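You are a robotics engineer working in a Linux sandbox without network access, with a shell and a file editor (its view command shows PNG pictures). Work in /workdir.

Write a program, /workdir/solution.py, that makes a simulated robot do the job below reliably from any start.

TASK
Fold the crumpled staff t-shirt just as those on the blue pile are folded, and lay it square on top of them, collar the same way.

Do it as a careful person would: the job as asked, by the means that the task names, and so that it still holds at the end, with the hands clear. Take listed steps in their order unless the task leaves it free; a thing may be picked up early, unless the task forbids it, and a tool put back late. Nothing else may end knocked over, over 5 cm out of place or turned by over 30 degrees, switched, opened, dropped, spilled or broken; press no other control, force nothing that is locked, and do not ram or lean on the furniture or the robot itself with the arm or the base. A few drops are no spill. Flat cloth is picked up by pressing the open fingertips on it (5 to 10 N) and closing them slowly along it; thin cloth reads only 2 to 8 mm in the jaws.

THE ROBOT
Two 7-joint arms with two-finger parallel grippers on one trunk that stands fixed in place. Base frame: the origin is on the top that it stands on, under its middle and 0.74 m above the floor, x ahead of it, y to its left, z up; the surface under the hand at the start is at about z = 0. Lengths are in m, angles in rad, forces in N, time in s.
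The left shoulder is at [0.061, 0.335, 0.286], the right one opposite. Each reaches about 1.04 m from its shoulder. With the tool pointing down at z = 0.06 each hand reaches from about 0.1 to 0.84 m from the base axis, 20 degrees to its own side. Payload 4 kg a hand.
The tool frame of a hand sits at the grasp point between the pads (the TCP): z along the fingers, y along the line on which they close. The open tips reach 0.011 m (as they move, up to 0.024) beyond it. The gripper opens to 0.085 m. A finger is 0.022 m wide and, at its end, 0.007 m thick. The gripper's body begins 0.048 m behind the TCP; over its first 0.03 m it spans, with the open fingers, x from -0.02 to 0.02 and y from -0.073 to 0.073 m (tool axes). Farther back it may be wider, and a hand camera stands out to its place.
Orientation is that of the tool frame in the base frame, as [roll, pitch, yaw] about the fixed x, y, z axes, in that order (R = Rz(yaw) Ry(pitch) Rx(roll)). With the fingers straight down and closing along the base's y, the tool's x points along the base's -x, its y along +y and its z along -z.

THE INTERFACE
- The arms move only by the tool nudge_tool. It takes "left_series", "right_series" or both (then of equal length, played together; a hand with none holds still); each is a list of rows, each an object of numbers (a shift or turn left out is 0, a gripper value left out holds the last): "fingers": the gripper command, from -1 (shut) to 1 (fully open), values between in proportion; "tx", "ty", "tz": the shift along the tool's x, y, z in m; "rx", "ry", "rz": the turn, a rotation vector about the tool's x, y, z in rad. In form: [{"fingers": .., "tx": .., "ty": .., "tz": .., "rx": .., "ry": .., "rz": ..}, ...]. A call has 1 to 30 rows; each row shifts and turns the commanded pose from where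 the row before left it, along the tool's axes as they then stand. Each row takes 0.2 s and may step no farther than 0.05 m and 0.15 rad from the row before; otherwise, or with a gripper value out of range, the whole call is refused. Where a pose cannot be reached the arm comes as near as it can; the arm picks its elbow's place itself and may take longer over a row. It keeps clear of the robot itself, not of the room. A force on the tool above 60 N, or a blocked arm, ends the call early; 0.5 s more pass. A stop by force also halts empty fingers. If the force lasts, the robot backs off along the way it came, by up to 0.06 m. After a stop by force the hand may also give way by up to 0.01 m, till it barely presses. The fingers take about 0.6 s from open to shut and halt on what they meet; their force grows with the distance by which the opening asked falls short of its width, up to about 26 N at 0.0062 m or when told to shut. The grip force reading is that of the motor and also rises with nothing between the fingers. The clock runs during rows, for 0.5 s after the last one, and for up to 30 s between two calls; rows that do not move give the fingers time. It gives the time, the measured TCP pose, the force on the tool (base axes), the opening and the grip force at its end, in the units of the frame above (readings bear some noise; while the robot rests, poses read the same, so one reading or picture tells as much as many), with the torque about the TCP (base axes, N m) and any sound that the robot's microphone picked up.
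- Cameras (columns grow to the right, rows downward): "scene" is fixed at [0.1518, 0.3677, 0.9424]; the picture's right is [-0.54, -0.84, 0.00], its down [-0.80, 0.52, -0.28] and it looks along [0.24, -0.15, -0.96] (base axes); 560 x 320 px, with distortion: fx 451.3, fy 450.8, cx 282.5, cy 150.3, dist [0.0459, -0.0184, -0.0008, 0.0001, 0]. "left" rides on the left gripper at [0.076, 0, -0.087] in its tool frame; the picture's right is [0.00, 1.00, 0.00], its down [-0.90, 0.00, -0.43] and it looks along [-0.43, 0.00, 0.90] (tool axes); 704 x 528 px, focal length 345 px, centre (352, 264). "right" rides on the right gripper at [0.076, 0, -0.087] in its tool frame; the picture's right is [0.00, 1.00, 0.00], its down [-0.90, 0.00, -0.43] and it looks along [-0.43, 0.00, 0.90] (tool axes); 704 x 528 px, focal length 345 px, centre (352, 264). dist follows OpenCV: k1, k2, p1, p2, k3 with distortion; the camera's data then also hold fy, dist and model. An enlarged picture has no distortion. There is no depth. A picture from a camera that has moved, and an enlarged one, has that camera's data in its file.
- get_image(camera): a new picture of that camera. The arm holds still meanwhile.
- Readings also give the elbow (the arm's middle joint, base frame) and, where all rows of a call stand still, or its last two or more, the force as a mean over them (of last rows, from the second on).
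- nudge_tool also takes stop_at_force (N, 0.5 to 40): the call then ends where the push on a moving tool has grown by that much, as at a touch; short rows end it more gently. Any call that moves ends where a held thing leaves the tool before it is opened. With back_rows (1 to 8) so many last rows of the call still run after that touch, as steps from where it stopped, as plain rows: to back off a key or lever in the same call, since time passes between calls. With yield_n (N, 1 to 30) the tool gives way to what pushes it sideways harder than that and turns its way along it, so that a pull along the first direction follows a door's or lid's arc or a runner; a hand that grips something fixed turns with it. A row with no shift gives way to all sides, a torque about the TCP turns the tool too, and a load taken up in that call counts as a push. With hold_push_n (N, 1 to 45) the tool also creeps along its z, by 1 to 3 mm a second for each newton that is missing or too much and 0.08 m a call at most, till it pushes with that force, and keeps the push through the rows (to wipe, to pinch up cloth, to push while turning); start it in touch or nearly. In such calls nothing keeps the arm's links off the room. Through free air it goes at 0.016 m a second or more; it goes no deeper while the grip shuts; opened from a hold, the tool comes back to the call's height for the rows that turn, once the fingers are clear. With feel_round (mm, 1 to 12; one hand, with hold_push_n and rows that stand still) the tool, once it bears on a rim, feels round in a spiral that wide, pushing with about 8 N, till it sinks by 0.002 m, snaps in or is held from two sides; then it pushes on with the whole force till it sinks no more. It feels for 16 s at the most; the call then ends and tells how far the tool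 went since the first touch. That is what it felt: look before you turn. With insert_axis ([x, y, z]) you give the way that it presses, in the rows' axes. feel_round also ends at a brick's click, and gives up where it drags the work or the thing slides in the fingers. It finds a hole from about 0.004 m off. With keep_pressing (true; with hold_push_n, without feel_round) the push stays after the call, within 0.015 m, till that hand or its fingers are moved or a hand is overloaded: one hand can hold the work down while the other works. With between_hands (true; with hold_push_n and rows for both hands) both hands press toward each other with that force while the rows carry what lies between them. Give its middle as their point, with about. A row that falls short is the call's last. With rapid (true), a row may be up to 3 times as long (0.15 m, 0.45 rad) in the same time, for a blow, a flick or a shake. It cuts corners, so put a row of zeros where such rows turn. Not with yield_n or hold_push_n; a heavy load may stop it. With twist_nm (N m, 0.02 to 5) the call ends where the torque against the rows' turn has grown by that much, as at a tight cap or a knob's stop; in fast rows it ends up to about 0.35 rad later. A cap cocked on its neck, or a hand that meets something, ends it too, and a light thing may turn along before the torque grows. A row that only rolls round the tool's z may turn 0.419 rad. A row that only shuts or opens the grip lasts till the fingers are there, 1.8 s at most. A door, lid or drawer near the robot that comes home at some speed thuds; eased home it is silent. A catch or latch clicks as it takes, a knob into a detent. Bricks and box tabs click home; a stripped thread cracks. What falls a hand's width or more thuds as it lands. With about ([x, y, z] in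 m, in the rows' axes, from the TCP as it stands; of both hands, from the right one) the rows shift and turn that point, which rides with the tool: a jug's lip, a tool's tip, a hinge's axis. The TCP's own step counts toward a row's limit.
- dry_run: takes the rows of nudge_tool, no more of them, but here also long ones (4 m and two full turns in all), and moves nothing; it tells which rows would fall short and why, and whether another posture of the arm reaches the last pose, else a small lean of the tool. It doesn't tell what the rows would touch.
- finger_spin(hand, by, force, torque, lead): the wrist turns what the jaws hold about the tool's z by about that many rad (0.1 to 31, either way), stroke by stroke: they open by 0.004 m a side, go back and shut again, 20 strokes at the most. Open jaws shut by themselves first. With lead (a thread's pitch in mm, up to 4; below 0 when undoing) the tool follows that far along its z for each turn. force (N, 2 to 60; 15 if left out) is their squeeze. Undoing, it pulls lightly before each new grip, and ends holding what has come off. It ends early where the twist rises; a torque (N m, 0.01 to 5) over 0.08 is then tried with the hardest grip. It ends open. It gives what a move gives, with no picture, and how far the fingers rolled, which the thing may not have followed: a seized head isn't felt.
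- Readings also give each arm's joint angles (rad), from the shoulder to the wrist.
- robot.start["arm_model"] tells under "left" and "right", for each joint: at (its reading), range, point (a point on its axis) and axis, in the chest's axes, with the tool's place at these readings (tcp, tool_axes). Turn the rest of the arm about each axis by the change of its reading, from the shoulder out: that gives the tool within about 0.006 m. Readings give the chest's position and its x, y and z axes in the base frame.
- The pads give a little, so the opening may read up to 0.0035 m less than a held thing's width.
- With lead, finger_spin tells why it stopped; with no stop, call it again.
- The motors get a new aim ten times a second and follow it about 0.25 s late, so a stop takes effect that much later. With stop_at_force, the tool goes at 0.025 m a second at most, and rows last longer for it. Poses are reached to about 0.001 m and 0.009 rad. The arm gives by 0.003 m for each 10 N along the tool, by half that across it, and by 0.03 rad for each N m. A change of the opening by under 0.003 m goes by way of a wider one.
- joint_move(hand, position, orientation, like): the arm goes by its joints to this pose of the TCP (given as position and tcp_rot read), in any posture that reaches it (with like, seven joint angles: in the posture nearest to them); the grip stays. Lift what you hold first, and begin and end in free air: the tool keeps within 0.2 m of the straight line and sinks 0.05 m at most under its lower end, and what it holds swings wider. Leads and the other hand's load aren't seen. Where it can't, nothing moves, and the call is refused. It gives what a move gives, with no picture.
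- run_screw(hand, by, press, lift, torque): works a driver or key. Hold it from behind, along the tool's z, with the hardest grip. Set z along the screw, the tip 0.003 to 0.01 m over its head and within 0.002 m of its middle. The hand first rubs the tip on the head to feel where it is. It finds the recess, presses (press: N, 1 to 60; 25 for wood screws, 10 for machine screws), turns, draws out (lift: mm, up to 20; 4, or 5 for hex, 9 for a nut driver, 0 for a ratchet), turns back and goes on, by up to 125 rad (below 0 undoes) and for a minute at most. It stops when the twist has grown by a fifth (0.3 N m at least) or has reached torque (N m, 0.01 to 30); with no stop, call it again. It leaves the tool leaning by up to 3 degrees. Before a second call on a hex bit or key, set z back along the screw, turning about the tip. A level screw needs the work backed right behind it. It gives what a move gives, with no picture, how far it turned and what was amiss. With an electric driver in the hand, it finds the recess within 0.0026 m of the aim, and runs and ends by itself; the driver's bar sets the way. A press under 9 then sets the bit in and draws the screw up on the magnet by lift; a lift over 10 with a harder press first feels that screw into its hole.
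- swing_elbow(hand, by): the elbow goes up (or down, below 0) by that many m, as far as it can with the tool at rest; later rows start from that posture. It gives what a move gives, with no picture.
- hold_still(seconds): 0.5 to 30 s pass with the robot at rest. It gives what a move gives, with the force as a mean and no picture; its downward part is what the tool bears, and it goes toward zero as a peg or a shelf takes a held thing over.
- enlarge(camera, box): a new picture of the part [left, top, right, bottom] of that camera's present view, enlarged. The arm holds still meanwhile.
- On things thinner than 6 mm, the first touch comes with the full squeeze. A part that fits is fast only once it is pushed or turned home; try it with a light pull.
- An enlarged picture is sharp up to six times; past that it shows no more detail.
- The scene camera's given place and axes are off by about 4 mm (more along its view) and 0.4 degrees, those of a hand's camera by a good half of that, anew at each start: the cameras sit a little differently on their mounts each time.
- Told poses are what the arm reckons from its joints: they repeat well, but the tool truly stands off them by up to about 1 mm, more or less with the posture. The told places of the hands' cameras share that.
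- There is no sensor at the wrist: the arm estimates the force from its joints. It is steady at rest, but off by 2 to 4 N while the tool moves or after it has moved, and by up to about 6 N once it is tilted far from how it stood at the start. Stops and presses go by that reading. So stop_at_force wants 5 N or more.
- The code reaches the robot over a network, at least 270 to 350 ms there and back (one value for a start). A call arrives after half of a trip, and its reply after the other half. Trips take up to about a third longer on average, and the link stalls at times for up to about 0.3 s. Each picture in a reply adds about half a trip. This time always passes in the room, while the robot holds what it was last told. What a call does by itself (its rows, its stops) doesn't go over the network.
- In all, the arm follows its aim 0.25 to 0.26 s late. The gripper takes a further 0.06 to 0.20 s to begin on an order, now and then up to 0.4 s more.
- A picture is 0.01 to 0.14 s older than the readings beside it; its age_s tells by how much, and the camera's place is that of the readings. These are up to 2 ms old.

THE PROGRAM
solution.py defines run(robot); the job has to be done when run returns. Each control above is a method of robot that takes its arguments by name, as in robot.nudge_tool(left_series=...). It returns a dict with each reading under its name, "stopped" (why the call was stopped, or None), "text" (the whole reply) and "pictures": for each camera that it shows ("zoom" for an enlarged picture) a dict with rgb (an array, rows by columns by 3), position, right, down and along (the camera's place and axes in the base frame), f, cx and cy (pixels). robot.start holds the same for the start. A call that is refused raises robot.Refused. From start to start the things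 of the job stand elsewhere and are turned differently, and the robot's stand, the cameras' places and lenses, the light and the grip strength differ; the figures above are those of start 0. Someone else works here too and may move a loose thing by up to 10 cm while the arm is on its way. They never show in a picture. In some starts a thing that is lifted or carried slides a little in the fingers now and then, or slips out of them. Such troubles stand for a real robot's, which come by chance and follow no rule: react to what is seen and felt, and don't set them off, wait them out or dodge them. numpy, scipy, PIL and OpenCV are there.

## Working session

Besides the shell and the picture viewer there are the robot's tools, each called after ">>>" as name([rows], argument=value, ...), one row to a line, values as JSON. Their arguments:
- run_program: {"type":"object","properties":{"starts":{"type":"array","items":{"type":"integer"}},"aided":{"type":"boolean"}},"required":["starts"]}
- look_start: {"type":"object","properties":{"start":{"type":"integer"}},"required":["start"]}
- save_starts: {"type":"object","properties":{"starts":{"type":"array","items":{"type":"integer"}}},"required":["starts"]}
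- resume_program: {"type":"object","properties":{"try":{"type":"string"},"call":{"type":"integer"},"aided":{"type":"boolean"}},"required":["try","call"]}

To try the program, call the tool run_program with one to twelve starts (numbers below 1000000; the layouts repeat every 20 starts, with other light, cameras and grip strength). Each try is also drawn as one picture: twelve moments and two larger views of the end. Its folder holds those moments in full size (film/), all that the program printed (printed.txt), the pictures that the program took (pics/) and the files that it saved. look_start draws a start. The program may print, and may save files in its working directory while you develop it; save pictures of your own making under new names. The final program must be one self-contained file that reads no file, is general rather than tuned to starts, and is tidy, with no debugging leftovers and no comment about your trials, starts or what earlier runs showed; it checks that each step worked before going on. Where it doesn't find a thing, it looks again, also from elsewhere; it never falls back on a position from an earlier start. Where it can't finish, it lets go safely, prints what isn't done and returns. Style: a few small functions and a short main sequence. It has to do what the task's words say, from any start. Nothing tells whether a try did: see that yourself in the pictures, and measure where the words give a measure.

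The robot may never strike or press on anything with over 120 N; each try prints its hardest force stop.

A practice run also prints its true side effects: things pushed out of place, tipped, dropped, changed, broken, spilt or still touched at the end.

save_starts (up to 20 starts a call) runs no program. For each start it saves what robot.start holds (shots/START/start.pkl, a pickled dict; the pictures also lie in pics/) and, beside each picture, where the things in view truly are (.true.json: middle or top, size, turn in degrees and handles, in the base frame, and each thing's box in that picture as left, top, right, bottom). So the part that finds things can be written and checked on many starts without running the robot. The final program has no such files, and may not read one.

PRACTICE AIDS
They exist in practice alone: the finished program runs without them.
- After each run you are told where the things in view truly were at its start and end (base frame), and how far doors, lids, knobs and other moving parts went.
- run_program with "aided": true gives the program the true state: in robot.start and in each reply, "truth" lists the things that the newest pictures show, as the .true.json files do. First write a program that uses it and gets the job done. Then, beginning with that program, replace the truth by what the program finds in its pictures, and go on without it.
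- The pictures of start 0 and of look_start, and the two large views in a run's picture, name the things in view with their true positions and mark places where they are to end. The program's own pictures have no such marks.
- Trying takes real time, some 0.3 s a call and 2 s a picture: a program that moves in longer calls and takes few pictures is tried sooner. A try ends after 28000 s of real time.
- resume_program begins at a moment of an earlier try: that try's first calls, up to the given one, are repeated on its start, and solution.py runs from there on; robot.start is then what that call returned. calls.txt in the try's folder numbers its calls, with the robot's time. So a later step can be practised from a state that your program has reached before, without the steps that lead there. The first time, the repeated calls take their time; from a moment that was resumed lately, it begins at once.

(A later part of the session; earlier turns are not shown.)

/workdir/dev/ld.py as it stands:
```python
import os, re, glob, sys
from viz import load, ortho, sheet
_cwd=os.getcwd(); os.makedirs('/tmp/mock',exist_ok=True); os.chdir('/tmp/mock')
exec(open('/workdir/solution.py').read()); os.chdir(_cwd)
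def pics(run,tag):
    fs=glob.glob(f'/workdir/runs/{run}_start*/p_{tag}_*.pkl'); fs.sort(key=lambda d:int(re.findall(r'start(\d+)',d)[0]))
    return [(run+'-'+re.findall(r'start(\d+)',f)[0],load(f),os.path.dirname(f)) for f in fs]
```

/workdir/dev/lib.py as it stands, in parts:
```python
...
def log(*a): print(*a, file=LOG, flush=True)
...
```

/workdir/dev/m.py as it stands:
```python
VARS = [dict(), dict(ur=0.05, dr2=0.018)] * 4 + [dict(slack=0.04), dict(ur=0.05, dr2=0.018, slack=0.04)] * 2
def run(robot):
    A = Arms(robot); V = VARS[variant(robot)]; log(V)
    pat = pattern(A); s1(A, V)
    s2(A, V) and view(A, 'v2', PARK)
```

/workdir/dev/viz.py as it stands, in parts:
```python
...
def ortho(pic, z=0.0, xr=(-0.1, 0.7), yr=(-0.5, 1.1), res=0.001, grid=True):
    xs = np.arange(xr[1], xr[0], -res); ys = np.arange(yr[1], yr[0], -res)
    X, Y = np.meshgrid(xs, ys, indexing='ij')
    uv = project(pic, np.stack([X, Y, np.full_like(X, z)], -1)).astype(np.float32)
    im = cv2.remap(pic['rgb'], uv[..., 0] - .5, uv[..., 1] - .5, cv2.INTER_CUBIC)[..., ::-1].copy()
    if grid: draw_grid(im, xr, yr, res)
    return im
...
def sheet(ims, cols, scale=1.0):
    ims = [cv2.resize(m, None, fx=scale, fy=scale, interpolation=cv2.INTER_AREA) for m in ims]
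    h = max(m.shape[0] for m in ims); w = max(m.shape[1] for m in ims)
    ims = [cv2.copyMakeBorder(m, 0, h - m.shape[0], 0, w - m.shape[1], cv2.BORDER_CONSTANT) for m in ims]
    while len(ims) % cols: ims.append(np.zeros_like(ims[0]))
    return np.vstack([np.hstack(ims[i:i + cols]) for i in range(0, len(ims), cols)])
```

View /workdir/dev/o.png

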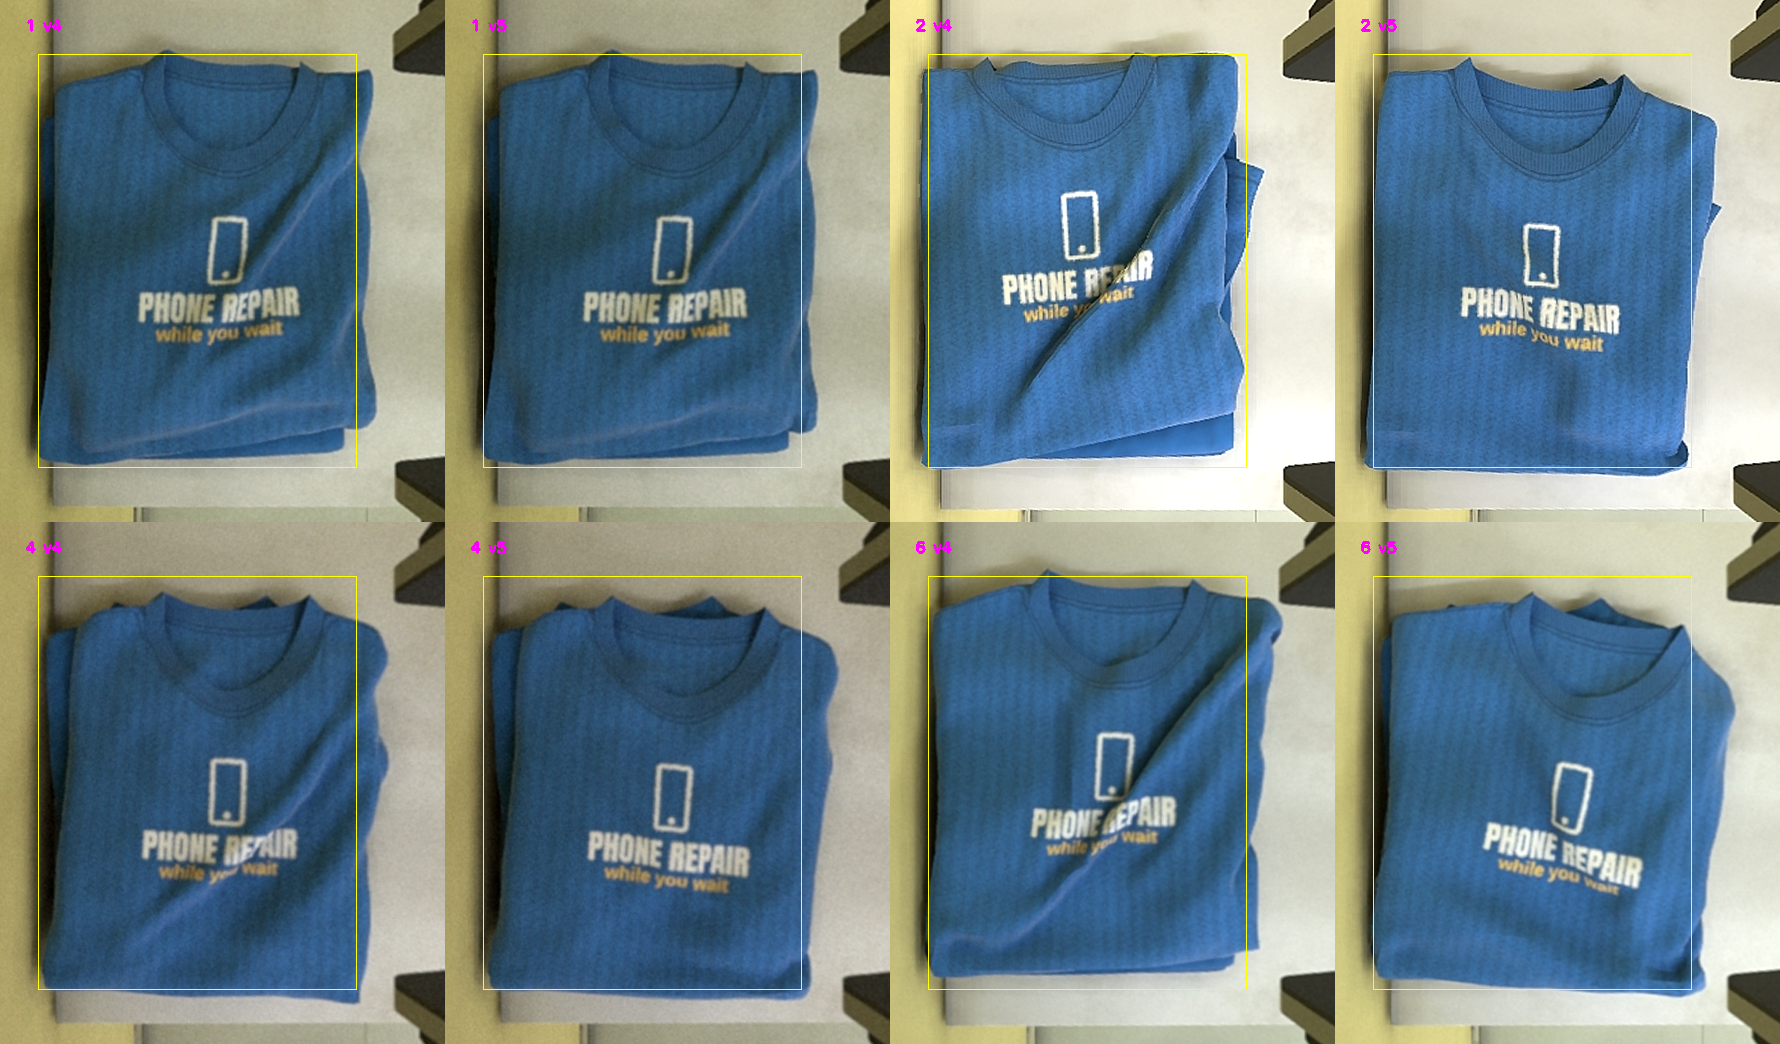

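```bash
cd /workdir/dev; cat > t.py <<'E'
from ld import *
from scipy.ndimage import gaussian_filter
ims=[]
for run,tag in (('013','v4'),('013','v5'),('012','v4'),('012','v5')):
  for n,p,d in pics(run,tag):
    im=ortho(p,z=0.055,xr=(-0.02,0.14),yr=(0.62,0.96),res=0.001,grid=False)
    I=np.log(im.astype(float).sum(2)+10)
    g1=gaussian_filter(I,(1.0,4),order=(1,0)); g2=gaussian_filter(I,(4,4),order=(1,0))
    e=(g1-g2)
    v=np.clip(128+e*5000,0,255).astype(np.uint8)
    a=np.vstack([np.clip(im*1.4,0,255).astype(np.uint8),cv2.cvtColor(v,cv2.COLOR_GRAY2BGR)]); cv2.putText(a,n+tag,(5,20),0,.5,(255,0,255),2); ims.append(a)
cv2.imwrite('o.png',sheet(ims,6,.95))
E
python3 t.py
```

```text
(no output)
```

View /workdir/dev/o.png

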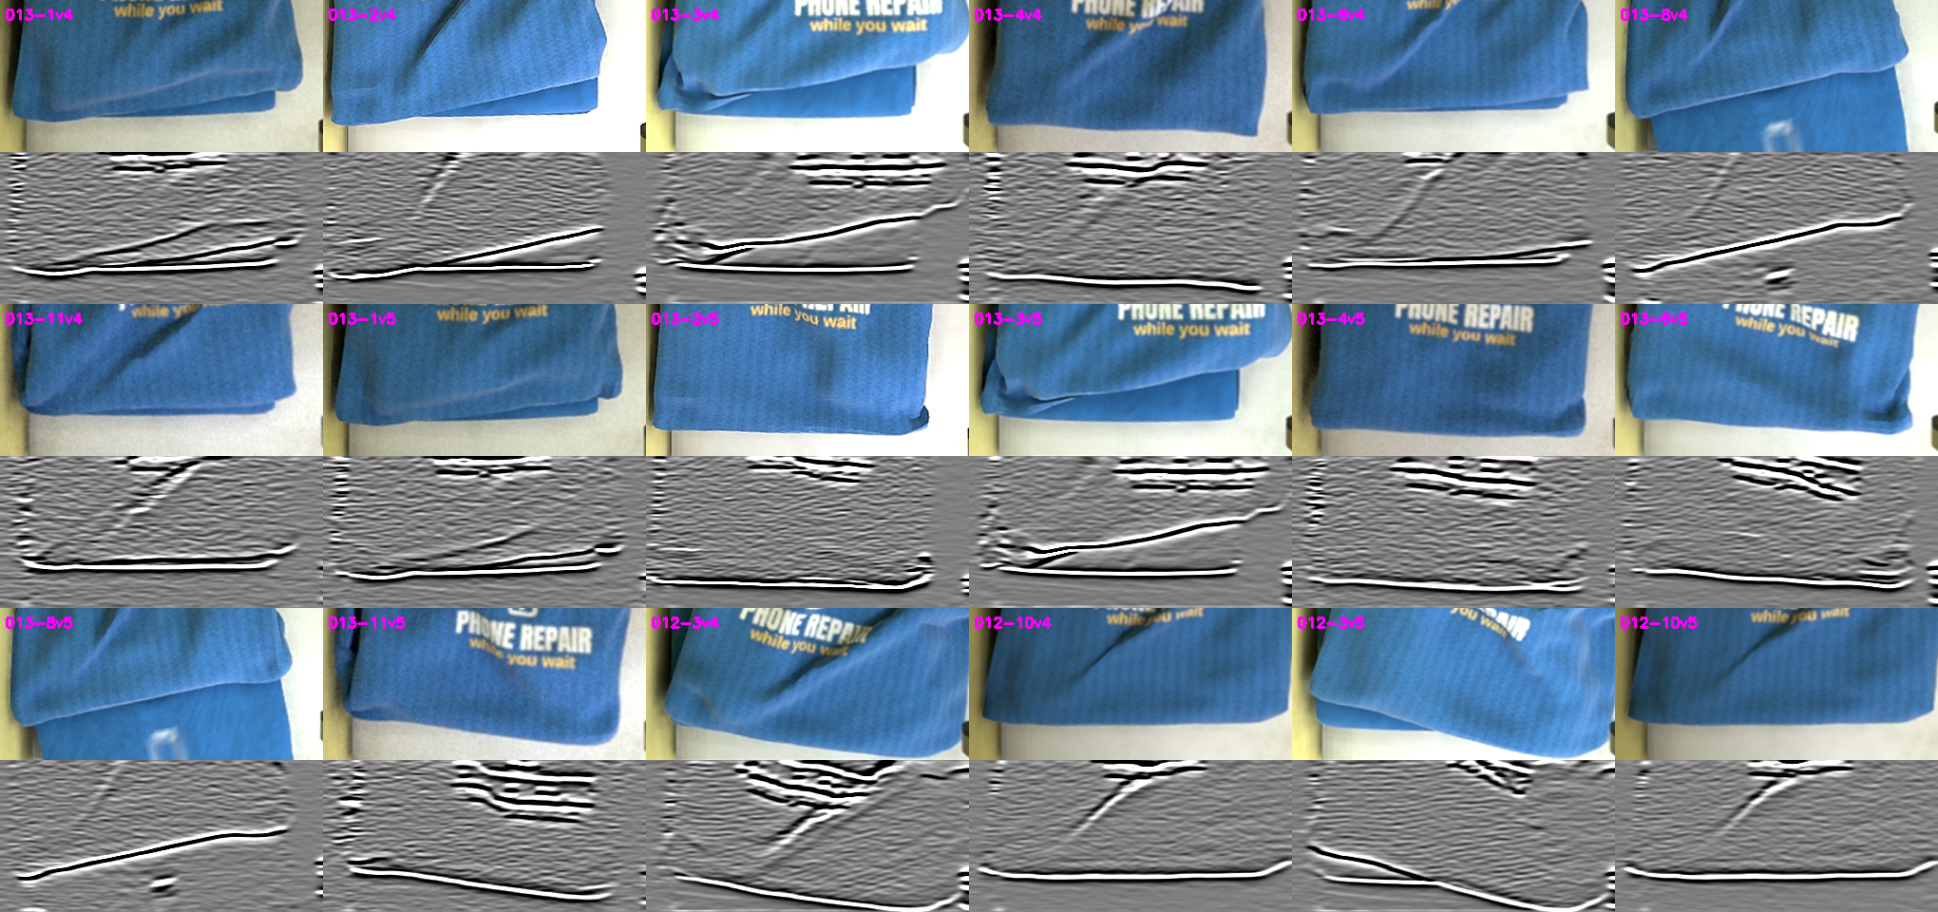

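```bash
cd /workdir/dev; ls -la; cat mk.sh; wc -l *.py; cat lib.py
```

```text
total 13064
drwxr-xr-x 2 agent agent    4096 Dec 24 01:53 .
drwxr-xr-x 7 agent agent    4096 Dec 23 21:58 ..
-rw-r--r-- 1 agent agent 2578312 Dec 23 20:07 all_left.png
-rw-r--r-- 1 agent agent 2399656 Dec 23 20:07 all_right.png
-rw-r--r-- 1 agent agent 2770652 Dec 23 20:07 all_scene.png
-rw-r--r-- 1 agent agent    2498 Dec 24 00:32 common.py
-rw-r--r-- 1 agent agent    1023 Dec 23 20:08 e1.py
-rw-r--r-- 1 agent agent    1268 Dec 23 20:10 e2.py
-rw-r--r-- 1 agent agent    1822 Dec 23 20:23 e3.py
-rw-r--r-- 1 agent agent    4776 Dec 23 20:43 e4.py
-rw-r--r-- 1 agent agent     163 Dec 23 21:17 e5.py
-rw-r--r-- 1 agent agent    1974 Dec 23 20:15 kin.py
-rw-r--r-- 1 agent agent     431 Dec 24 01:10 ld.py
-rw-r--r-- 1 agent agent    4820 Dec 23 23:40 lib.py
-rw-r--r-- 1 agent agent     247 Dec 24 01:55 m.py
-rw-r--r-- 1 agent agent      82 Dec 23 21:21 mk.sh
-rw-r--r-- 1 agent agent    7133 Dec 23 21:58 mock.py
-rw-r--r-- 1 agent agent 2373649 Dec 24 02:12 o.png
-rw-r--r-- 1 agent agent 3125471 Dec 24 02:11 o1.png
-rw-r--r-- 1 agent agent    3052 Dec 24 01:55 s12.py
-rw-r--r-- 1 agent agent    6055 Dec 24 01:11 s345.py
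-rw-r--r-- 1 agent agent    1000 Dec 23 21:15 sh.py
-rw-r--r-- 1 agent agent     627 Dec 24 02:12 t.py
-rw-r--r-- 1 agent agent    1248 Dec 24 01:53 t2.py
-rw-r--r-- 1 agent agent    1220 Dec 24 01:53 t4.py
-rw-r--r-- 1 agent agent    1222 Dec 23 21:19 tp.py
-rw-r--r-- 1 agent agent     756 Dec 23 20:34 tv.py
-rw-r--r-- 1 agent agent    5190 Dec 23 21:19 vis.py
-rw-r--r-- 1 agent agent    2442 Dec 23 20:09 viz.py
cd /workdir/dev; cat lib.py vis.py common.py s12.py s345.py m.py > ../solution.py
   53 common.py
   15 e1.py
   18 e2.py
   25 e3.py
   77 e4.py
    4 e5.py
   39 kin.py
    7 ld.py
   91 lib.py
    5 m.py
  104 mock.py
   44 s12.py
   76 s345.py
   15 sh.py
   12 t.py
   21 t2.py
   19 t4.py
   21 tp.py
   18 tv.py
  105 vis.py
   36 viz.py
  805 total
import numpy as np, cv2, pickle, time
from scipy.spatial.transform import Rotation as Rot

DOWN = np.diag([-1.0, 1.0, -1.0])
rad = np.radians

def tool(cam=0.0, tilt=0.0, toward=None):
    """Tool with its camera on the side of compass angle cam (deg), its tips tilted by tilt toward `toward`."""
    a = rad(cam if toward is None else toward)
    return Rot.from_rotvec(rad(tilt) * np.array([np.sin(a), -np.cos(a), 0])).as_matrix() @ Rot.from_euler('z', rad(cam) + np.pi).as_matrix() @ DOWN

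class Arms:
    def __init__(s, robot):
        s.robot = robot
        s.last = robot.start
        s.n = 0
        s.p, s.R = {}, {}
        s.sync(robot.start)
    def sync(s, r, hands=('left', 'right')):
        s.last = r
        for h in hands:
            s.p[h] = np.array(r[h + '_position'], float)
            s.R[h] = Rot.from_euler('xyz', r[h + '_tcp_rot']).as_matrix()
    def rows(s, h, poses):
        p, R, out = s.p[h], s.R[h], []
        for q, Q, g in poses:
            t = R.T @ (q - p); w = Rot.from_matrix(R.T @ Q).as_rotvec()
            row = dict(zip(('tx','ty','tz','rx','ry','rz'), map(float, (*t, *w))))
            if g is not None: row['fingers'] = float(g)
            out.append(row); p, R = q, Q
        return out
    def play(s, paths, **kw):
        n = len(next(iter(paths.values())))
        for i in range(0, n, 30):
            args = {h + '_series': s.rows(h, P[i:i + 30]) for h, P in paths.items()}
            r = s.robot.nudge_tool(**args, **kw)
            s.sync(r, paths)
            if r['stopped']:
                log('stopped', r['stopped']); break
        return r
    def via(s, step=0.045, turn=0.14, g=None, kw={}, **goals):
        """goals: per hand a list of (position, rotation[, grip]) waypoints."""
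        paths = {h: [] for h in goals}; cur = {h: (s.p[h], s.R[h]) for h in goals}
        for i in range(len(next(iter(goals.values())))):
            n = 1
            for h in goals:
                p, R = goals[h][i][:2]
                n = max(n, np.linalg.norm(np.array(p) - cur[h][0]) / step, Rot.from_matrix(R @ cur[h][1].T).magnitude() / turn)
            n = int(np.ceil(n))
            for h in goals:
                p, R = goals[h][i][:2]; p = np.array(p, float); p0, R0 = cur[h]
                gg = goals[h][i][2] if len(goals[h][i]) > 2 else g
                w = Rot.from_matrix(R @ R0.T).as_rotvec()
                paths[h] += [(p0 + (p - p0) * k / n, Rot.from_rotvec(w * k / n).as_matrix() @ R0, gg) for k in range(1, n + 1)]
                cur[h] = p, R
        return s.play(paths, **kw)
    def go(s, step=0.045, turn=0.14, g=None, kw={}, **goals):
        return s.via(step, turn, g, kw, **{h: [v] for h, v in goals.items()})
    def jump(s, h, p, R):
        wrist = np.array(p) - 0.31 * R[:, 2] - [0.061, 0.335 if h == 'left' else -0.335, 0]
        like = [np.arctan2(wrist[1], wrist[0]) * (-1 if h == 'left' else 1), 0.3, 0, 1.6, 0, 1.2, 0]
        s.sync(s.robot.joint_move(hand=h, position=list(map(float, p)), orientation=Rot.from_matrix(R).as_euler('xyz').tolist(), like=list(map(float, like))), [h])
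    def elbows(s, hands=('left', 'right')):
        for h in hands: s.sync(s.robot.swing_elbow(hand=h, by=0.2), [h]); rep(s, 'elbow', [h])
    def shift(s, d, hands, **kw):
        return s.go(**{h: (s.p[h] + d, s.R[h]) for h in hands}, **kw)
    def fingers(s, hands, values, **kw):
        return s.play({h: [(s.p[h], s.R[h], g) for g in values] for h in hands}, **kw)
    def snap(s, cam, name=None):
        r = s.robot.get_image(camera=cam)
        pic = r['pictures'][cam]
        s.n += 1
        pickle.dump(dict(pic=pic, truth=r.get('truth')), open(f'p_{name or s.n}_{cam}.pkl', 'wb'))
        return pic

T0 = time.time()
LOG = open('log.txt', 'w')
def log(*a): print(*a, file=LOG, flush=True)
def rep(A, tag, hands=('left', 'right')):
    r = A.last
    log(f"[{tag}] real {time.time() - T0:.0f} t {r['t']}")
    for h in hands:
        log('   ', h[0], r[h + '_position'], 'F', r[h + '_force'], 'open', r[h + '_opening'], r[h + '_grip_force'], 'q', np.round(r[h + '_joint angles'], 2).tolist())
    for l in r['text'].split('\n'):
        if l and not l.startswith(('t:', 'left_', 'right_', 'chest', 'left joints', 'right joints')): log('    !', l)
def truth(A, r=None):
    for t in (r or A.last).get('truth') or []:
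        if 'neck' in t: log('    truth', {k: t[k] for k in ('own_corners', 'neck', 'top_z', 'lies_open')})
STARTS = {1: [0.4096, 0.475], 2: [0.4276, 0.4474], 3: [0.4151, 0.522], 4: [0.4293, 0.5725], 5: [0.3643, 0.5107], 6: [0.3719, 0.4396], 7: [0.4453, 0.6071], 8: [0.4835, 0.5578], 9: [0.4171, 0.6265], 10: [0.4074, 0.4502], 11: [0.4275, 0.6194], 12: [0.475, 0.5019]}
def variant(robot):
    return min(STARTS, key=lambda k: np.linalg.norm(np.array(STARTS[k]) - robot.start['left_position'][:2])) - 1
```

```bash
cd /workdir/dev; cat vis.py common.py
```

```text
RES = 0.002
X_MAX, Y_MAX, ROWS, COLS = 0.72, 1.04, 420, 640

def project(pic, points):
    d = points - pic['position']
    depth = np.maximum(d @ pic['along'], 1e-6)
    return np.stack([d @ pic['right'] / depth * pic['f'] + pic['cx'] - 0.5, d @ pic['down'] / depth * pic['f'] + pic['cy'] - 0.5], -1)

def to_table(pic, pixels, z):
    uv = (np.asarray(pixels, float) + 0.5 - [pic['cx'], pic['cy']]) / pic['f']
    rays = pic['along'] + uv[..., :1] * pic['right'] + uv[..., 1:] * pic['down']
    return (pic['position'] + rays * (z - pic['position'][2]) / np.minimum(rays[..., 2:], -1e-6))[..., :2]

def balanced(pic):
    rgb = cv2.GaussianBlur(pic['rgb'].astype(np.float32), (0, 0), 0.8) + 1
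    top, low = rgb.max(2), rgb.min(2)
    pale = (top - low < 0.3 * top) & (top > np.percentile(top, 50)) & (top < 250)
    return rgb / np.median(rgb[pale], axis=0)

def blue_mask(pic):
    r, g, b = np.moveaxis(balanced(pic), 2, 0)
    total = r + g + b + 0.05
    mask = ((b - r) / total > 0.14) & ((b - g) / total > 0.25 * (b - r) / total)
    return cv2.morphologyEx(mask.astype(np.uint8), cv2.MORPH_OPEN, np.ones((2, 2), np.uint8))

def resample(line, step=0.002):
    closed = np.vstack([line, line[:1]])
    s = np.r_[0, np.cumsum(np.linalg.norm(np.diff(closed, axis=0), axis=1))]
    t = np.arange(0, s[-1], step)
    return np.stack([np.interp(t, s, closed[:, k]) for k in (0, 1)], 1)

def cross(a, b):
    return a[..., 0] * b[..., 1] - a[..., 1] * b[..., 0]

def area(outline):
    return cross(outline, np.roll(outline, -1, 0)).sum() / 2

def unit(v):
    return v / np.linalg.norm(v, axis=-1, keepdims=True)

def outlines(pic, z):
    found = []
    for c in cv2.findContours(blue_mask(pic), cv2.RETR_EXTERNAL, cv2.CHAIN_APPROX_NONE)[0]:
        if cv2.contourArea(c) > 1500:
            line = to_table(pic, gaussian_filter1d(c[:, 0].astype(float), 1.0, axis=0, mode='wrap'), z)
            if np.abs(line).max() < 2:
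                found.append(resample(line if area(line) > 0 else line[::-1]))
    return found

def turning(outline, span):
    back, ahead = outline - np.roll(outline, span, 0), np.roll(outline, -span, 0) - outline
    return np.degrees(np.arctan2(cross(back, ahead), (back * ahead).sum(1)))

def corners(outline, span=7, least=35):
    turn = turning(outline, span)
    return np.flatnonzero((turn > least) & (turn == maximum_filter1d(turn, 2 * span + 1, mode='wrap')))

def necklines(outline):
    found, n, sharp = [], len(outline), corners(outline)
    turn = turning(outline, 7)
    for i in sharp:
        for j in sharp:
            arc = outline[np.arange(i, i + (j - i) % n + 1) % n]
            chord = np.linalg.norm(arc[-1] - arc[0])
            if not (0.11 < chord < 0.19 and len(arc) < 110):
                continue
            along = (arc[-1] - arc[0]) / chord
            t, depth = (arc - arc[0]) @ along / chord, cross(along, arc - arc[0])
            bow = np.clip(4 * t * (1 - t), 0, None) ** 0.8
            sag = bow @ depth / (bow @ bow)
            misfit = np.sqrt(np.mean((depth - sag * bow) ** 2))
            cost = ((chord - 0.152) / 0.015) ** 2 + ((sag - 0.023) / 0.008) ** 2 + (misfit / 0.002) ** 2
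            cost += sum((max(0, 70 - turn[k]) / 20) ** 2 for k in (i, j))
            found.append((cost, i, j, chord, sag, misfit, turn[i], turn[j]))
    return sorted(found)

def turned(a):
    return np.array([[np.cos(rad(a)), -np.sin(rad(a))], [np.sin(rad(a)), np.cos(rad(a))]])

def ink_map(pic, z, centre, heading, half):
    """How much print lies at each point of a square grid on the plane z, with rows along `heading`."""
    blue = blue_mask(pic)
    cloth = np.zeros_like(blue)
    cv2.drawContours(cloth, cv2.findContours(blue, cv2.RETR_EXTERNAL, cv2.CHAIN_APPROX_NONE)[0], -1, 1, -1)
    r, g, b = np.moveaxis(balanced(pic), 2, 0)
    plain = np.median((r / b)[blue > 0])
    ink = np.clip((r / b - plain - 0.12) / (0.75 - plain), 0, 1) * cv2.erode(cloth, np.ones((7, 7), np.uint8)) * (r > 1.3 * np.median(r[blue > 0]))
    ticks = np.arange(-round(half / RES), round(half / RES) + 1) * RES
    grid = np.stack(np.meshgrid(ticks, ticks, indexing='ij'), -1) @ turned(heading).T + centre
    uv = project(pic, np.dstack([grid, np.full(grid.shape[:2], z)])).astype(np.float32)
    return cv2.GaussianBlur(cv2.remap(ink.astype(np.float32), uv[..., 0], uv[..., 1], cv2.INTER_LINEAR), (0, 0), 2.0)

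def find_print(pic, z, pattern, centre, half=0.35):
    """Place and heading of the chest print near `centre`, and how well it matches."""
    ink = ink_map(pic, z, centre, 0, half)
    mid = (len(pattern) - 1) / 2
    def match(a):
        M = cv2.getRotationMatrix2D((mid, mid), float(a), 1)
        score = cv2.matchTemplate(ink, cv2.warpAffine(pattern, M, pattern.shape), cv2.TM_CCORR)
        at = np.unravel_index(score.argmax(), score.shape)
        return score[at], a, at
    best = max(match(a) for a in range(-180, 180, 6))
    score, a, at = max(match(best[1] + d) for d in np.arange(-4, 4.1, 0.5))
    patch = ink[at[0]:at[0] + len(pattern), at[1]:at[1] + len(pattern)]
    return centre + (np.array(at) + mid - (len(ink) - 1) / 2) * RES, a, score / (np.linalg.norm(patch) * np.linalg.norm(pattern) + 1e-6)
from scipy.ndimage import gaussian_filter1d, maximum_filter1d
BOTH = ('left', 'right')
def P3(p, z): return np.array([p[0], p[1], z], float)
def ang(v): return float(np.degrees(np.arctan2(v[1], v[0])))
def vec(a): return np.array([np.cos(rad(a)), np.sin(rad(a))])
def near(a, ref, period=180): return (a - ref + period / 2) % period - period / 2 + ref
def fake(A): return type(A.robot).__name__ == 'Mock'

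def touch_z(R):
    return 0.0235 * -R[2, 2] + 0.011 * abs(R[2, 0]) + 0.003

SHOULDER = dict(left=np.array([0.061, 0.335, 0.286]), right=np.array([0.061, -0.335, 0.286]))
WALLS = np.array([0.645, 0.945])
def upright(h, p, cam, least=0):
    for tilt in range(least, 55, 2):
        R = tool(cam, tilt); tcp = P3(p, 0.03)
        if ((tcp + R @ [0.076, 0, -0.087])[:2] < WALLS - 0.036).all() and np.linalg.norm(tcp - 0.31 * R[:, 2] - SHOULDER[h]) < 0.715: break
    return R

def pinch(A, opening=0.0, floor=0.0, force=7, **goals):
    at = {h: (P3(p, floor + touch_z(R) - 0.002) - 0.006 * R[:, 2], R) for h, (p, R) in goals.items()}
    A.via(**{h: [(p + [0, 0, 0.06], R), (p, R)] for h, (p, R) in at.items()}, g=opening); rep(A, 'near', goals)
    A.fingers(goals, [opening] * 3 + list(np.linspace(opening, -1, 4)[1:]), hold_push_n=force); rep(A, 'pinch', goals)

def shirt_outline(A, pic, z=0.005):
    os = [o for o in outlines(pic, z) if o.mean(0)[1] < 0.7]
    return max(os, key=area)

def walk(o, k, way, reach, stop=45):
    """Index on the outline `reach` from k, or the first sharp corner before that."""
    turn = turning(o, 6)
    for n in range(1, len(o)):
        m = (k + way * n) % len(o)
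        if n > 12 and turn[m] > stop and turn[m] >= turn[(m + way) % len(o)]: break
        if np.linalg.norm(o[m] - o[k]) >= reach: break
    return m

def inward(o, k, span=8):
    t = unit(o[(k + span) % len(o)] - o[k - span]); return np.array([-t[1], t[0]])

def view(A, name, right=None):
    goals = dict(left=[(A.p['left'] + [0, 0, .06], A.R['left']), ((0.48, 0.32, 0.46), tool(0, 3), 1)])
    if right is not None: goals['right'] = [(A.p['right'] + [0, 0, .06], A.R['right']), right]
    A.via(**goals); rep(A, name)
    pic = A.snap('left', name); truth(A)
    return pic

def pattern(A):
    A.via(left=[((0.42, 0.55, 0.35), tool(90)), OVER], right=[((0.42, -0.04, 0.32), tool(105)), PARK]); rep(A, 'pile')
    pic = A.snap('left', 'pile')
    if fake(A): return None
    return ink_map(pic, 0.039, np.array([.158, .805]), 1.0, 0.1)
OVER = ((0.19, 0.745, 0.39), tool(90, 12))
```

```bash
cd /workdir/dev; cat s12.py s345.py m.py
```

```text
PARK = ((0.46, -0.08, 0.3), tool(35, 0))
def s1(A, V):
    A.jump('right', *PARK); A.jump('left', (0.48, 0.42, 0.44), tool(0, 3)); rep(A, 'ready')
    pic = A.snap('left', 'v0')
    if fake(A): p, a = np.array([.575, .465]), 15
    else:
        o = shirt_outline(A, pic, 0.012); c, i, j, *_ = necklines(o)[0]; log('neck', c, o[i], o[j])
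        k = walk(o, i, -1, 0.07); a = ang(o[i] - o[j]) + 26; p = o[k] + turned(a) @ V.get('tip', [-0.022, -0.008])
        log('tip', o[k], p, a)
    R0 = upright('left', p, a, 16); pinch(A, left=(p, R0))
    R = upright('left', (0.55, 0), a - 50, 10); x = V.get('x1', 0.55)
    A.via(left=[(P3(p - [.012, .012], 0.08), R0), ((x, 0.05, 0.06), R), ((x, 0.03, touch_z(R) + .006), R)], step=0.035); rep(A, 'drag')
    A.fingers(['left'], [-0.2])

def s2(A, V):
    pic = view(A, 'v1')
    ul, ur = V.get('ul', 0.16), V.get('ur', 0.028)
    if fake(A): pl, pr, al, ar = np.array([.6 - 0.4 * ul, .21 + ul]), np.array([.585 - 0.5 * ur, .075 - ur]), 25, -30
    else:
        o = shirt_outline(A, pic); c, i, j, *_ = necklines(o)[0]; log('neck', c, o[i], o[j])
        if c > 15: return print('bad neck')
        up = turned(-90) @ unit(o[j] - o[i]); kl = walk(o, j, 1, ul, 80)
        pl = o[kl] + V.get('dl', 0.012) * inward(o, kl); al = ang(-inward(o, kl, 12))
        ar = ang(up) - 25; pr = o[i] + turned(ar) @ [-V.get('dr2', 0.015), -ur]
        log('grips', pl, pr, al, ar)
    sl, sr = V.get('sl', 0), V.get('sr', 0)
    def spin(R, a): return R @ Rot.from_euler('z', -a, degrees=True).as_matrix()
    Rl = tool(al + sl, 6, al) if sl else upright('left', pl, al)
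    Rr = tool(ar + sr, 14, 15) if sr else upright('right', pr, ar)
    pinch(A, left=(pl, Rl), right=(pr, Rr))
    D = np.linalg.norm(pl - pr) - V.get('slack', 0.015)
    def both(r, a, z, tl, tr, dz=0.03):
        r = np.array(r)
        return (P3(r + vec(a + 90) * D, z), tool(min(a, V.get('al', 74)), tl)), (P3(r, z + dz * V.get('dz', 0.5)), tool(a, tr))
    def path(ways, **kw):
        W = [both(*w) for w in ways]; A.via(left=[w[0] for w in W], right=[w[1] for w in W], **kw)
    path([(pr - [0.02, 0], 5, 0.12, 15, 15, 0.01), ((0.52, 0.15), 15, 0.4, 25, 45), ((0.55, 0.25), 25, 0.69, 40, 85), ((0.58, 0.35), 42, 0.70, 38, 90)]); rep(A, 'hang')
    if not fake(A) and min(A.last['left_opening'], A.last['right_opening']) < 0.0008: return print('lost in s2')
    e = (0.05 - ur) * 0.8; tl, tr = V.get('tl', 40), V.get('tr', 65)
    path([((0.58, 0.35), 45, 0.66, 32, 88), ((0.55 - e / 2, 0.14), 58, 0.42, 15, 75), ((0.575 - e, 0.26), 58, 0.25, -5, tr, 0.02), ((0.574 - e, 0.17), 66, 0.15, tl * 0.3, tr, 0.02),
          ((0.573 - e, 0.085), 74, 0.06, tl * 0.9, tr, 0.0), ((0.572 - e, 0.065), 74, 0.04, tl, tr, 0.02)], step=0.04); rep(A, 'laid')
    A.collar = A.p['right'][:2] + (0.155 + ur) * vec(164) - 0.075 * vec(74)
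    A.via(**{h: [(A.p[h], A.R[h], -0.1), (A.p[h] + P3(-0.03 * vec(72), 0.01), A.R[h], -0.1), (A.p[h] + P3(-0.03 * vec(72), 0.1), tool(40 if h == 'left' else 60, 10 if h == 'left' else 40))] for h in BOTH})
    return True
def s3(A, V, pat):
    pic = view(A, 'v2', PARK)
    if fake(A): ps, ph, a_s, a_h = np.array([.32, .07]), np.array([.42, .5]), 70, 60
    else:
        o = shirt_outline(A, pic); c, a, q = find_print(pic, 0.012, pat, o.mean(0), 0.28); log('print', c, a, q)
        guess = A.collar; a = -105
        turn = turning(o, 7); ks = corners(o, 7, 25)
        i = min(ks, key=lambda k: np.linalg.norm(o[k] - guess) / 0.02 - min(turn[k], 90) / 30)
        k = walk(o, i, -1, V.get('u', 0.072), 90); down = turned(V.get('slope', 22)) @ -unit(turned(90) @ (o[k] - o[i]))
        down = unit(down + vec(a + 180))
        ps = o[k] + 0.02 * down; a_s = ang(down)
        m = np.argmax(o @ vec(a - 140)); k = walk(o, m, -1, V.get('hem', 0.095), 90)
        ph = o[k] + 0.022 * inward(o, k); a_h = ang(-inward(o, k, 12)); log('s3', guess, o[i], ps, a_s, o[m], ph, a_h)
        if ph[0] > 0.57 or ph[1] - ps[1] < 0.2 or np.linalg.norm(o[i] - guess) > 0.04: return print('bad s3')
    A.jump('right', *PARK)
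    pinch(A, left=(ph, tool(near(a_h, 60))), right=(ps, tool(near(a_s, 70))))
    y0 = V.get('y0', 0.02)
    def both(x, z, tl, tr, to, L): return ((x, y0 + L, z), tool(90, tl, 0)), ((x, y0, z), tool(90, tr, to))
    def path(ways, **kw):
        W = [both(*w) for w in ways]; A.via(left=[w[0] for w in W], right=[w[1] for w in W], **kw)
    A.shift([0, 0, 0.06], BOTH); rep(A, 'lift3')
    path([(0.42, 0.3, 15, 20, 40, 0.55), (0.42, 0.57, 32, 45, 40, V.get('L', 0.63))]); rep(A, 'hang3')
    L = V.get('L', 0.63)
    if not fake(A) and min(A.last['left_opening'], A.last['right_opening']) < 0.0008: return print('lost in s3')
    zt = V.get('zt', 0.279); xn = V.get('xn', 0.32); dr = V.get('dr', 0.02)
    W = [both(*w) for w in [(xn + 0.045, zt + 0.24, 28, 40, 40, L), (xn + 0.27, zt, 35, 35, 20, L), (xn + 0.02, 0.075, 25, 25, 0, L), (xn, 0.065, 25, 25, 0, L)]]
    A.via(left=[w[0] for w in W], right=[(np.array(w[1][0]) + d, w[1][1]) for w, d in zip(W, ([dr, 0, dr], [dr, 0, dr], [0, 0, -0.02], [0, 0, -0.02]))], step=0.035); rep(A, 'laid3')
    A.via(**{h: [(A.p[h], A.R[h], -0.4), (A.p[h] + [-0.02, 0, 0.03], A.R[h], -0.4)] for h in BOTH})
    return True

def s4(A, V, pat, pic):
    if fake(A): y, xa, xb = V.get('y0', 0.02) + 0.36, V.get('xn', 0.32) - 0.012, V.get('xn', 0.32) + 0.27
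    else:
        o = shirt_outline(A, pic, 0.012)
        y = o[:, 1].min() + V.get('s', 0.375); xs = o[abs(o[:, 1] - y) < 0.03, 0]; xa, xb = xs.min(), xs.max(); log('strip', y, xa, xb)
        c3, a3, q3 = find_print(pic, 0.015, pat, o.mean(0), 0.3); log('print', c3, a3, q3)
        if not 0.23 < xb - xa < 0.34: return print('bad s4')
    e = V.get('e', 0.025); D = xb - xa - 2 * e; tl = 20 + max(0, xb - e - 0.56) * 400; xr = xa + e
    A.jump('right', *PARK); A.jump('left', (0.48, 0.40, 0.35), tool(0, 10))
    pinch(A, floor=0.004, left=((xb - e, y), tool(0, tl)), right=((xr, y), upright('right', (xr, y), 30, 10)))
    def both(r, a, z):
        lean = np.interp(r[1], [0.28, 0.40, 0.56], [15, 22, 50])
        return (P3(np.array(r) + D * vec(a), z), tool(a, tl + 3 - min(a, 40) * 0.25, a - np.interp(r[1], [0.1, 0.4], [30, 0]))), (P3(r, z), tool(max(a, 15), lean, min(75 + 0.6 * a, 92)))
    def path(ways, **kw):
        W = [both(*w) for w in ways]; A.via(left=[w[0] for w in W], right=[w[1] for w in W], **kw)
    ye = V.get('ye', 0.55); h = V.get('h', 0.2); b = V.get('b', 0.25); z = 0.025 + h
    path([((xr, y - 0.03), 0, 0.07), ((xr, y - min(b, 0.8 * h)), 0, V.get('zb', z)), ((xr, y - b - 0.001), 0, V.get('zb', z))], step=0.035); rep(A, 'back')
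    path([((xr, 0.28), 0, z), ((xr, V.get('yd', 0.38)), 0, z), ((xr, ye), 0, 0.085)], step=0.035); rep(A, 'rolled')
    A.snap('scene', 'rolled'); truth(A)
    a = V.get('a', 42)
    path([((xr - 0.06, ye), 12, 0.085), ((0.228, ye), min(a, 36), 0.085), ((0.225, ye), a, 0.085)], step=0.025); rep(A, 'turned')
    A.via(right=[(A.p['right'], A.R['right'], -0.4), (A.p['right'] - 0.05 * A.R['right'][:, 2] + [0, 0, 0.02], A.R['right'], -0.3),
                 ((0.35, 0.42, 0.15), tool(60, 35, 90), 1), ((0.36, 0.36, 0.32), tool(100, 52, 95), 1)]); rep(A, 'free4')
    A.snap('right', 'mid'); truth(A)
    goal = np.array([0.009 + 0.017 + V.get('short', 0.005), 0.945 - e - V.get('gap', 0.012)]); p0 = A.p['left'][:2].copy(); side = turned(-90) @ unit(goal - p0) * V.get('bow', 0)
    for n, fs in enumerate(((0.15, 0.3, 0.45, 0.6), (0.75, 0.9, 1.0))):
        A.via(left=[(P3(p0 + f * (goal - p0) + side * 4 * f * (1 - f), V.get('zd', 0.085)), tool(a + (90 + V.get('spin', 0) - a) * f, 15 + 31 * f * f, a + (100 - a) * f)) for f in fs], step=0.025); rep(A, 'dragged', ['left'])
        if n == 0: A.snap('right', f'd{n}'); truth(A)
    A.via(left=[(A.p['left'], A.R['left'], -0.5), (A.p['left'] - 0.05 * A.R['left'][:, 2] + [0, 0, 0.02], A.R['left'], -0.3), ((0.1, 0.8, 0.22), tool(90, 15), 1), OVER],
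          right=[((0.44, 0.2, 0.3), tool(70, 30)), ((0.45, 0.1, 0.3), tool(50, 20)), PARK, PARK]); rep(A, 'end')
    pic = A.snap('left', 'v4'); truth(A)
    if fake(A): c, b = np.array([.16, .79]), 0
    else: c, b, q = find_print(pic, 0.06, pat, np.array([.2, .75])); log('print', c, b, q)
    for n, fix in enumerate(V.get('fix', 'n')):
        far = goal + [-0.017, e]
        if fix == 'n':
            corner = far + turned(b - 2) @ [0, -(xb - xa)]; p = corner + turned(b) @ [0.028, 0.028]
            d = np.array([min(0.009 - corner[0], 0) - 0.012, -0.005]); R = tool(90, 15, 135)
        else:
            p = c + turned(b) @ [0.155, 0.10]; d = np.array([0.01, 0.915 - p[1]]); R = tool(50, 40, 80)
        log('fix', p, d)
        pinch(A, floor=0.045, left=(p, R)); A.via(left=[(A.p['left'] + [0, 0, 0.012], R), (A.p['left'] + P3(d, 0.012), R)], step=0.01); rep(A, 'pulled', ['left'])
        A.via(left=[(A.p['left'], R, -0.5), (A.p['left'] + [0, 0, 0.04], R, -0.4), (OVER[0], OVER[1], 1)]); rep(A, 'over', ['left'])
        pic = A.snap('left', f'v{5 + n}'); truth(A)
        if not fake(A): c, b, q = find_print(pic, 0.06, pat, np.array([.2, .75])); log('print', c, b, q)
    return True
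VARS = [dict(), dict(ur=0.05, dr2=0.018)] * 4 + [dict(slack=0.04), dict(ur=0.05, dr2=0.018, slack=0.04)] * 2
def run(robot):
    A = Arms(robot); V = VARS[variant(robot)]; log(V)
    pat = pattern(A); s1(A, V)
    s2(A, V) and view(A, 'v2', PARK)
```

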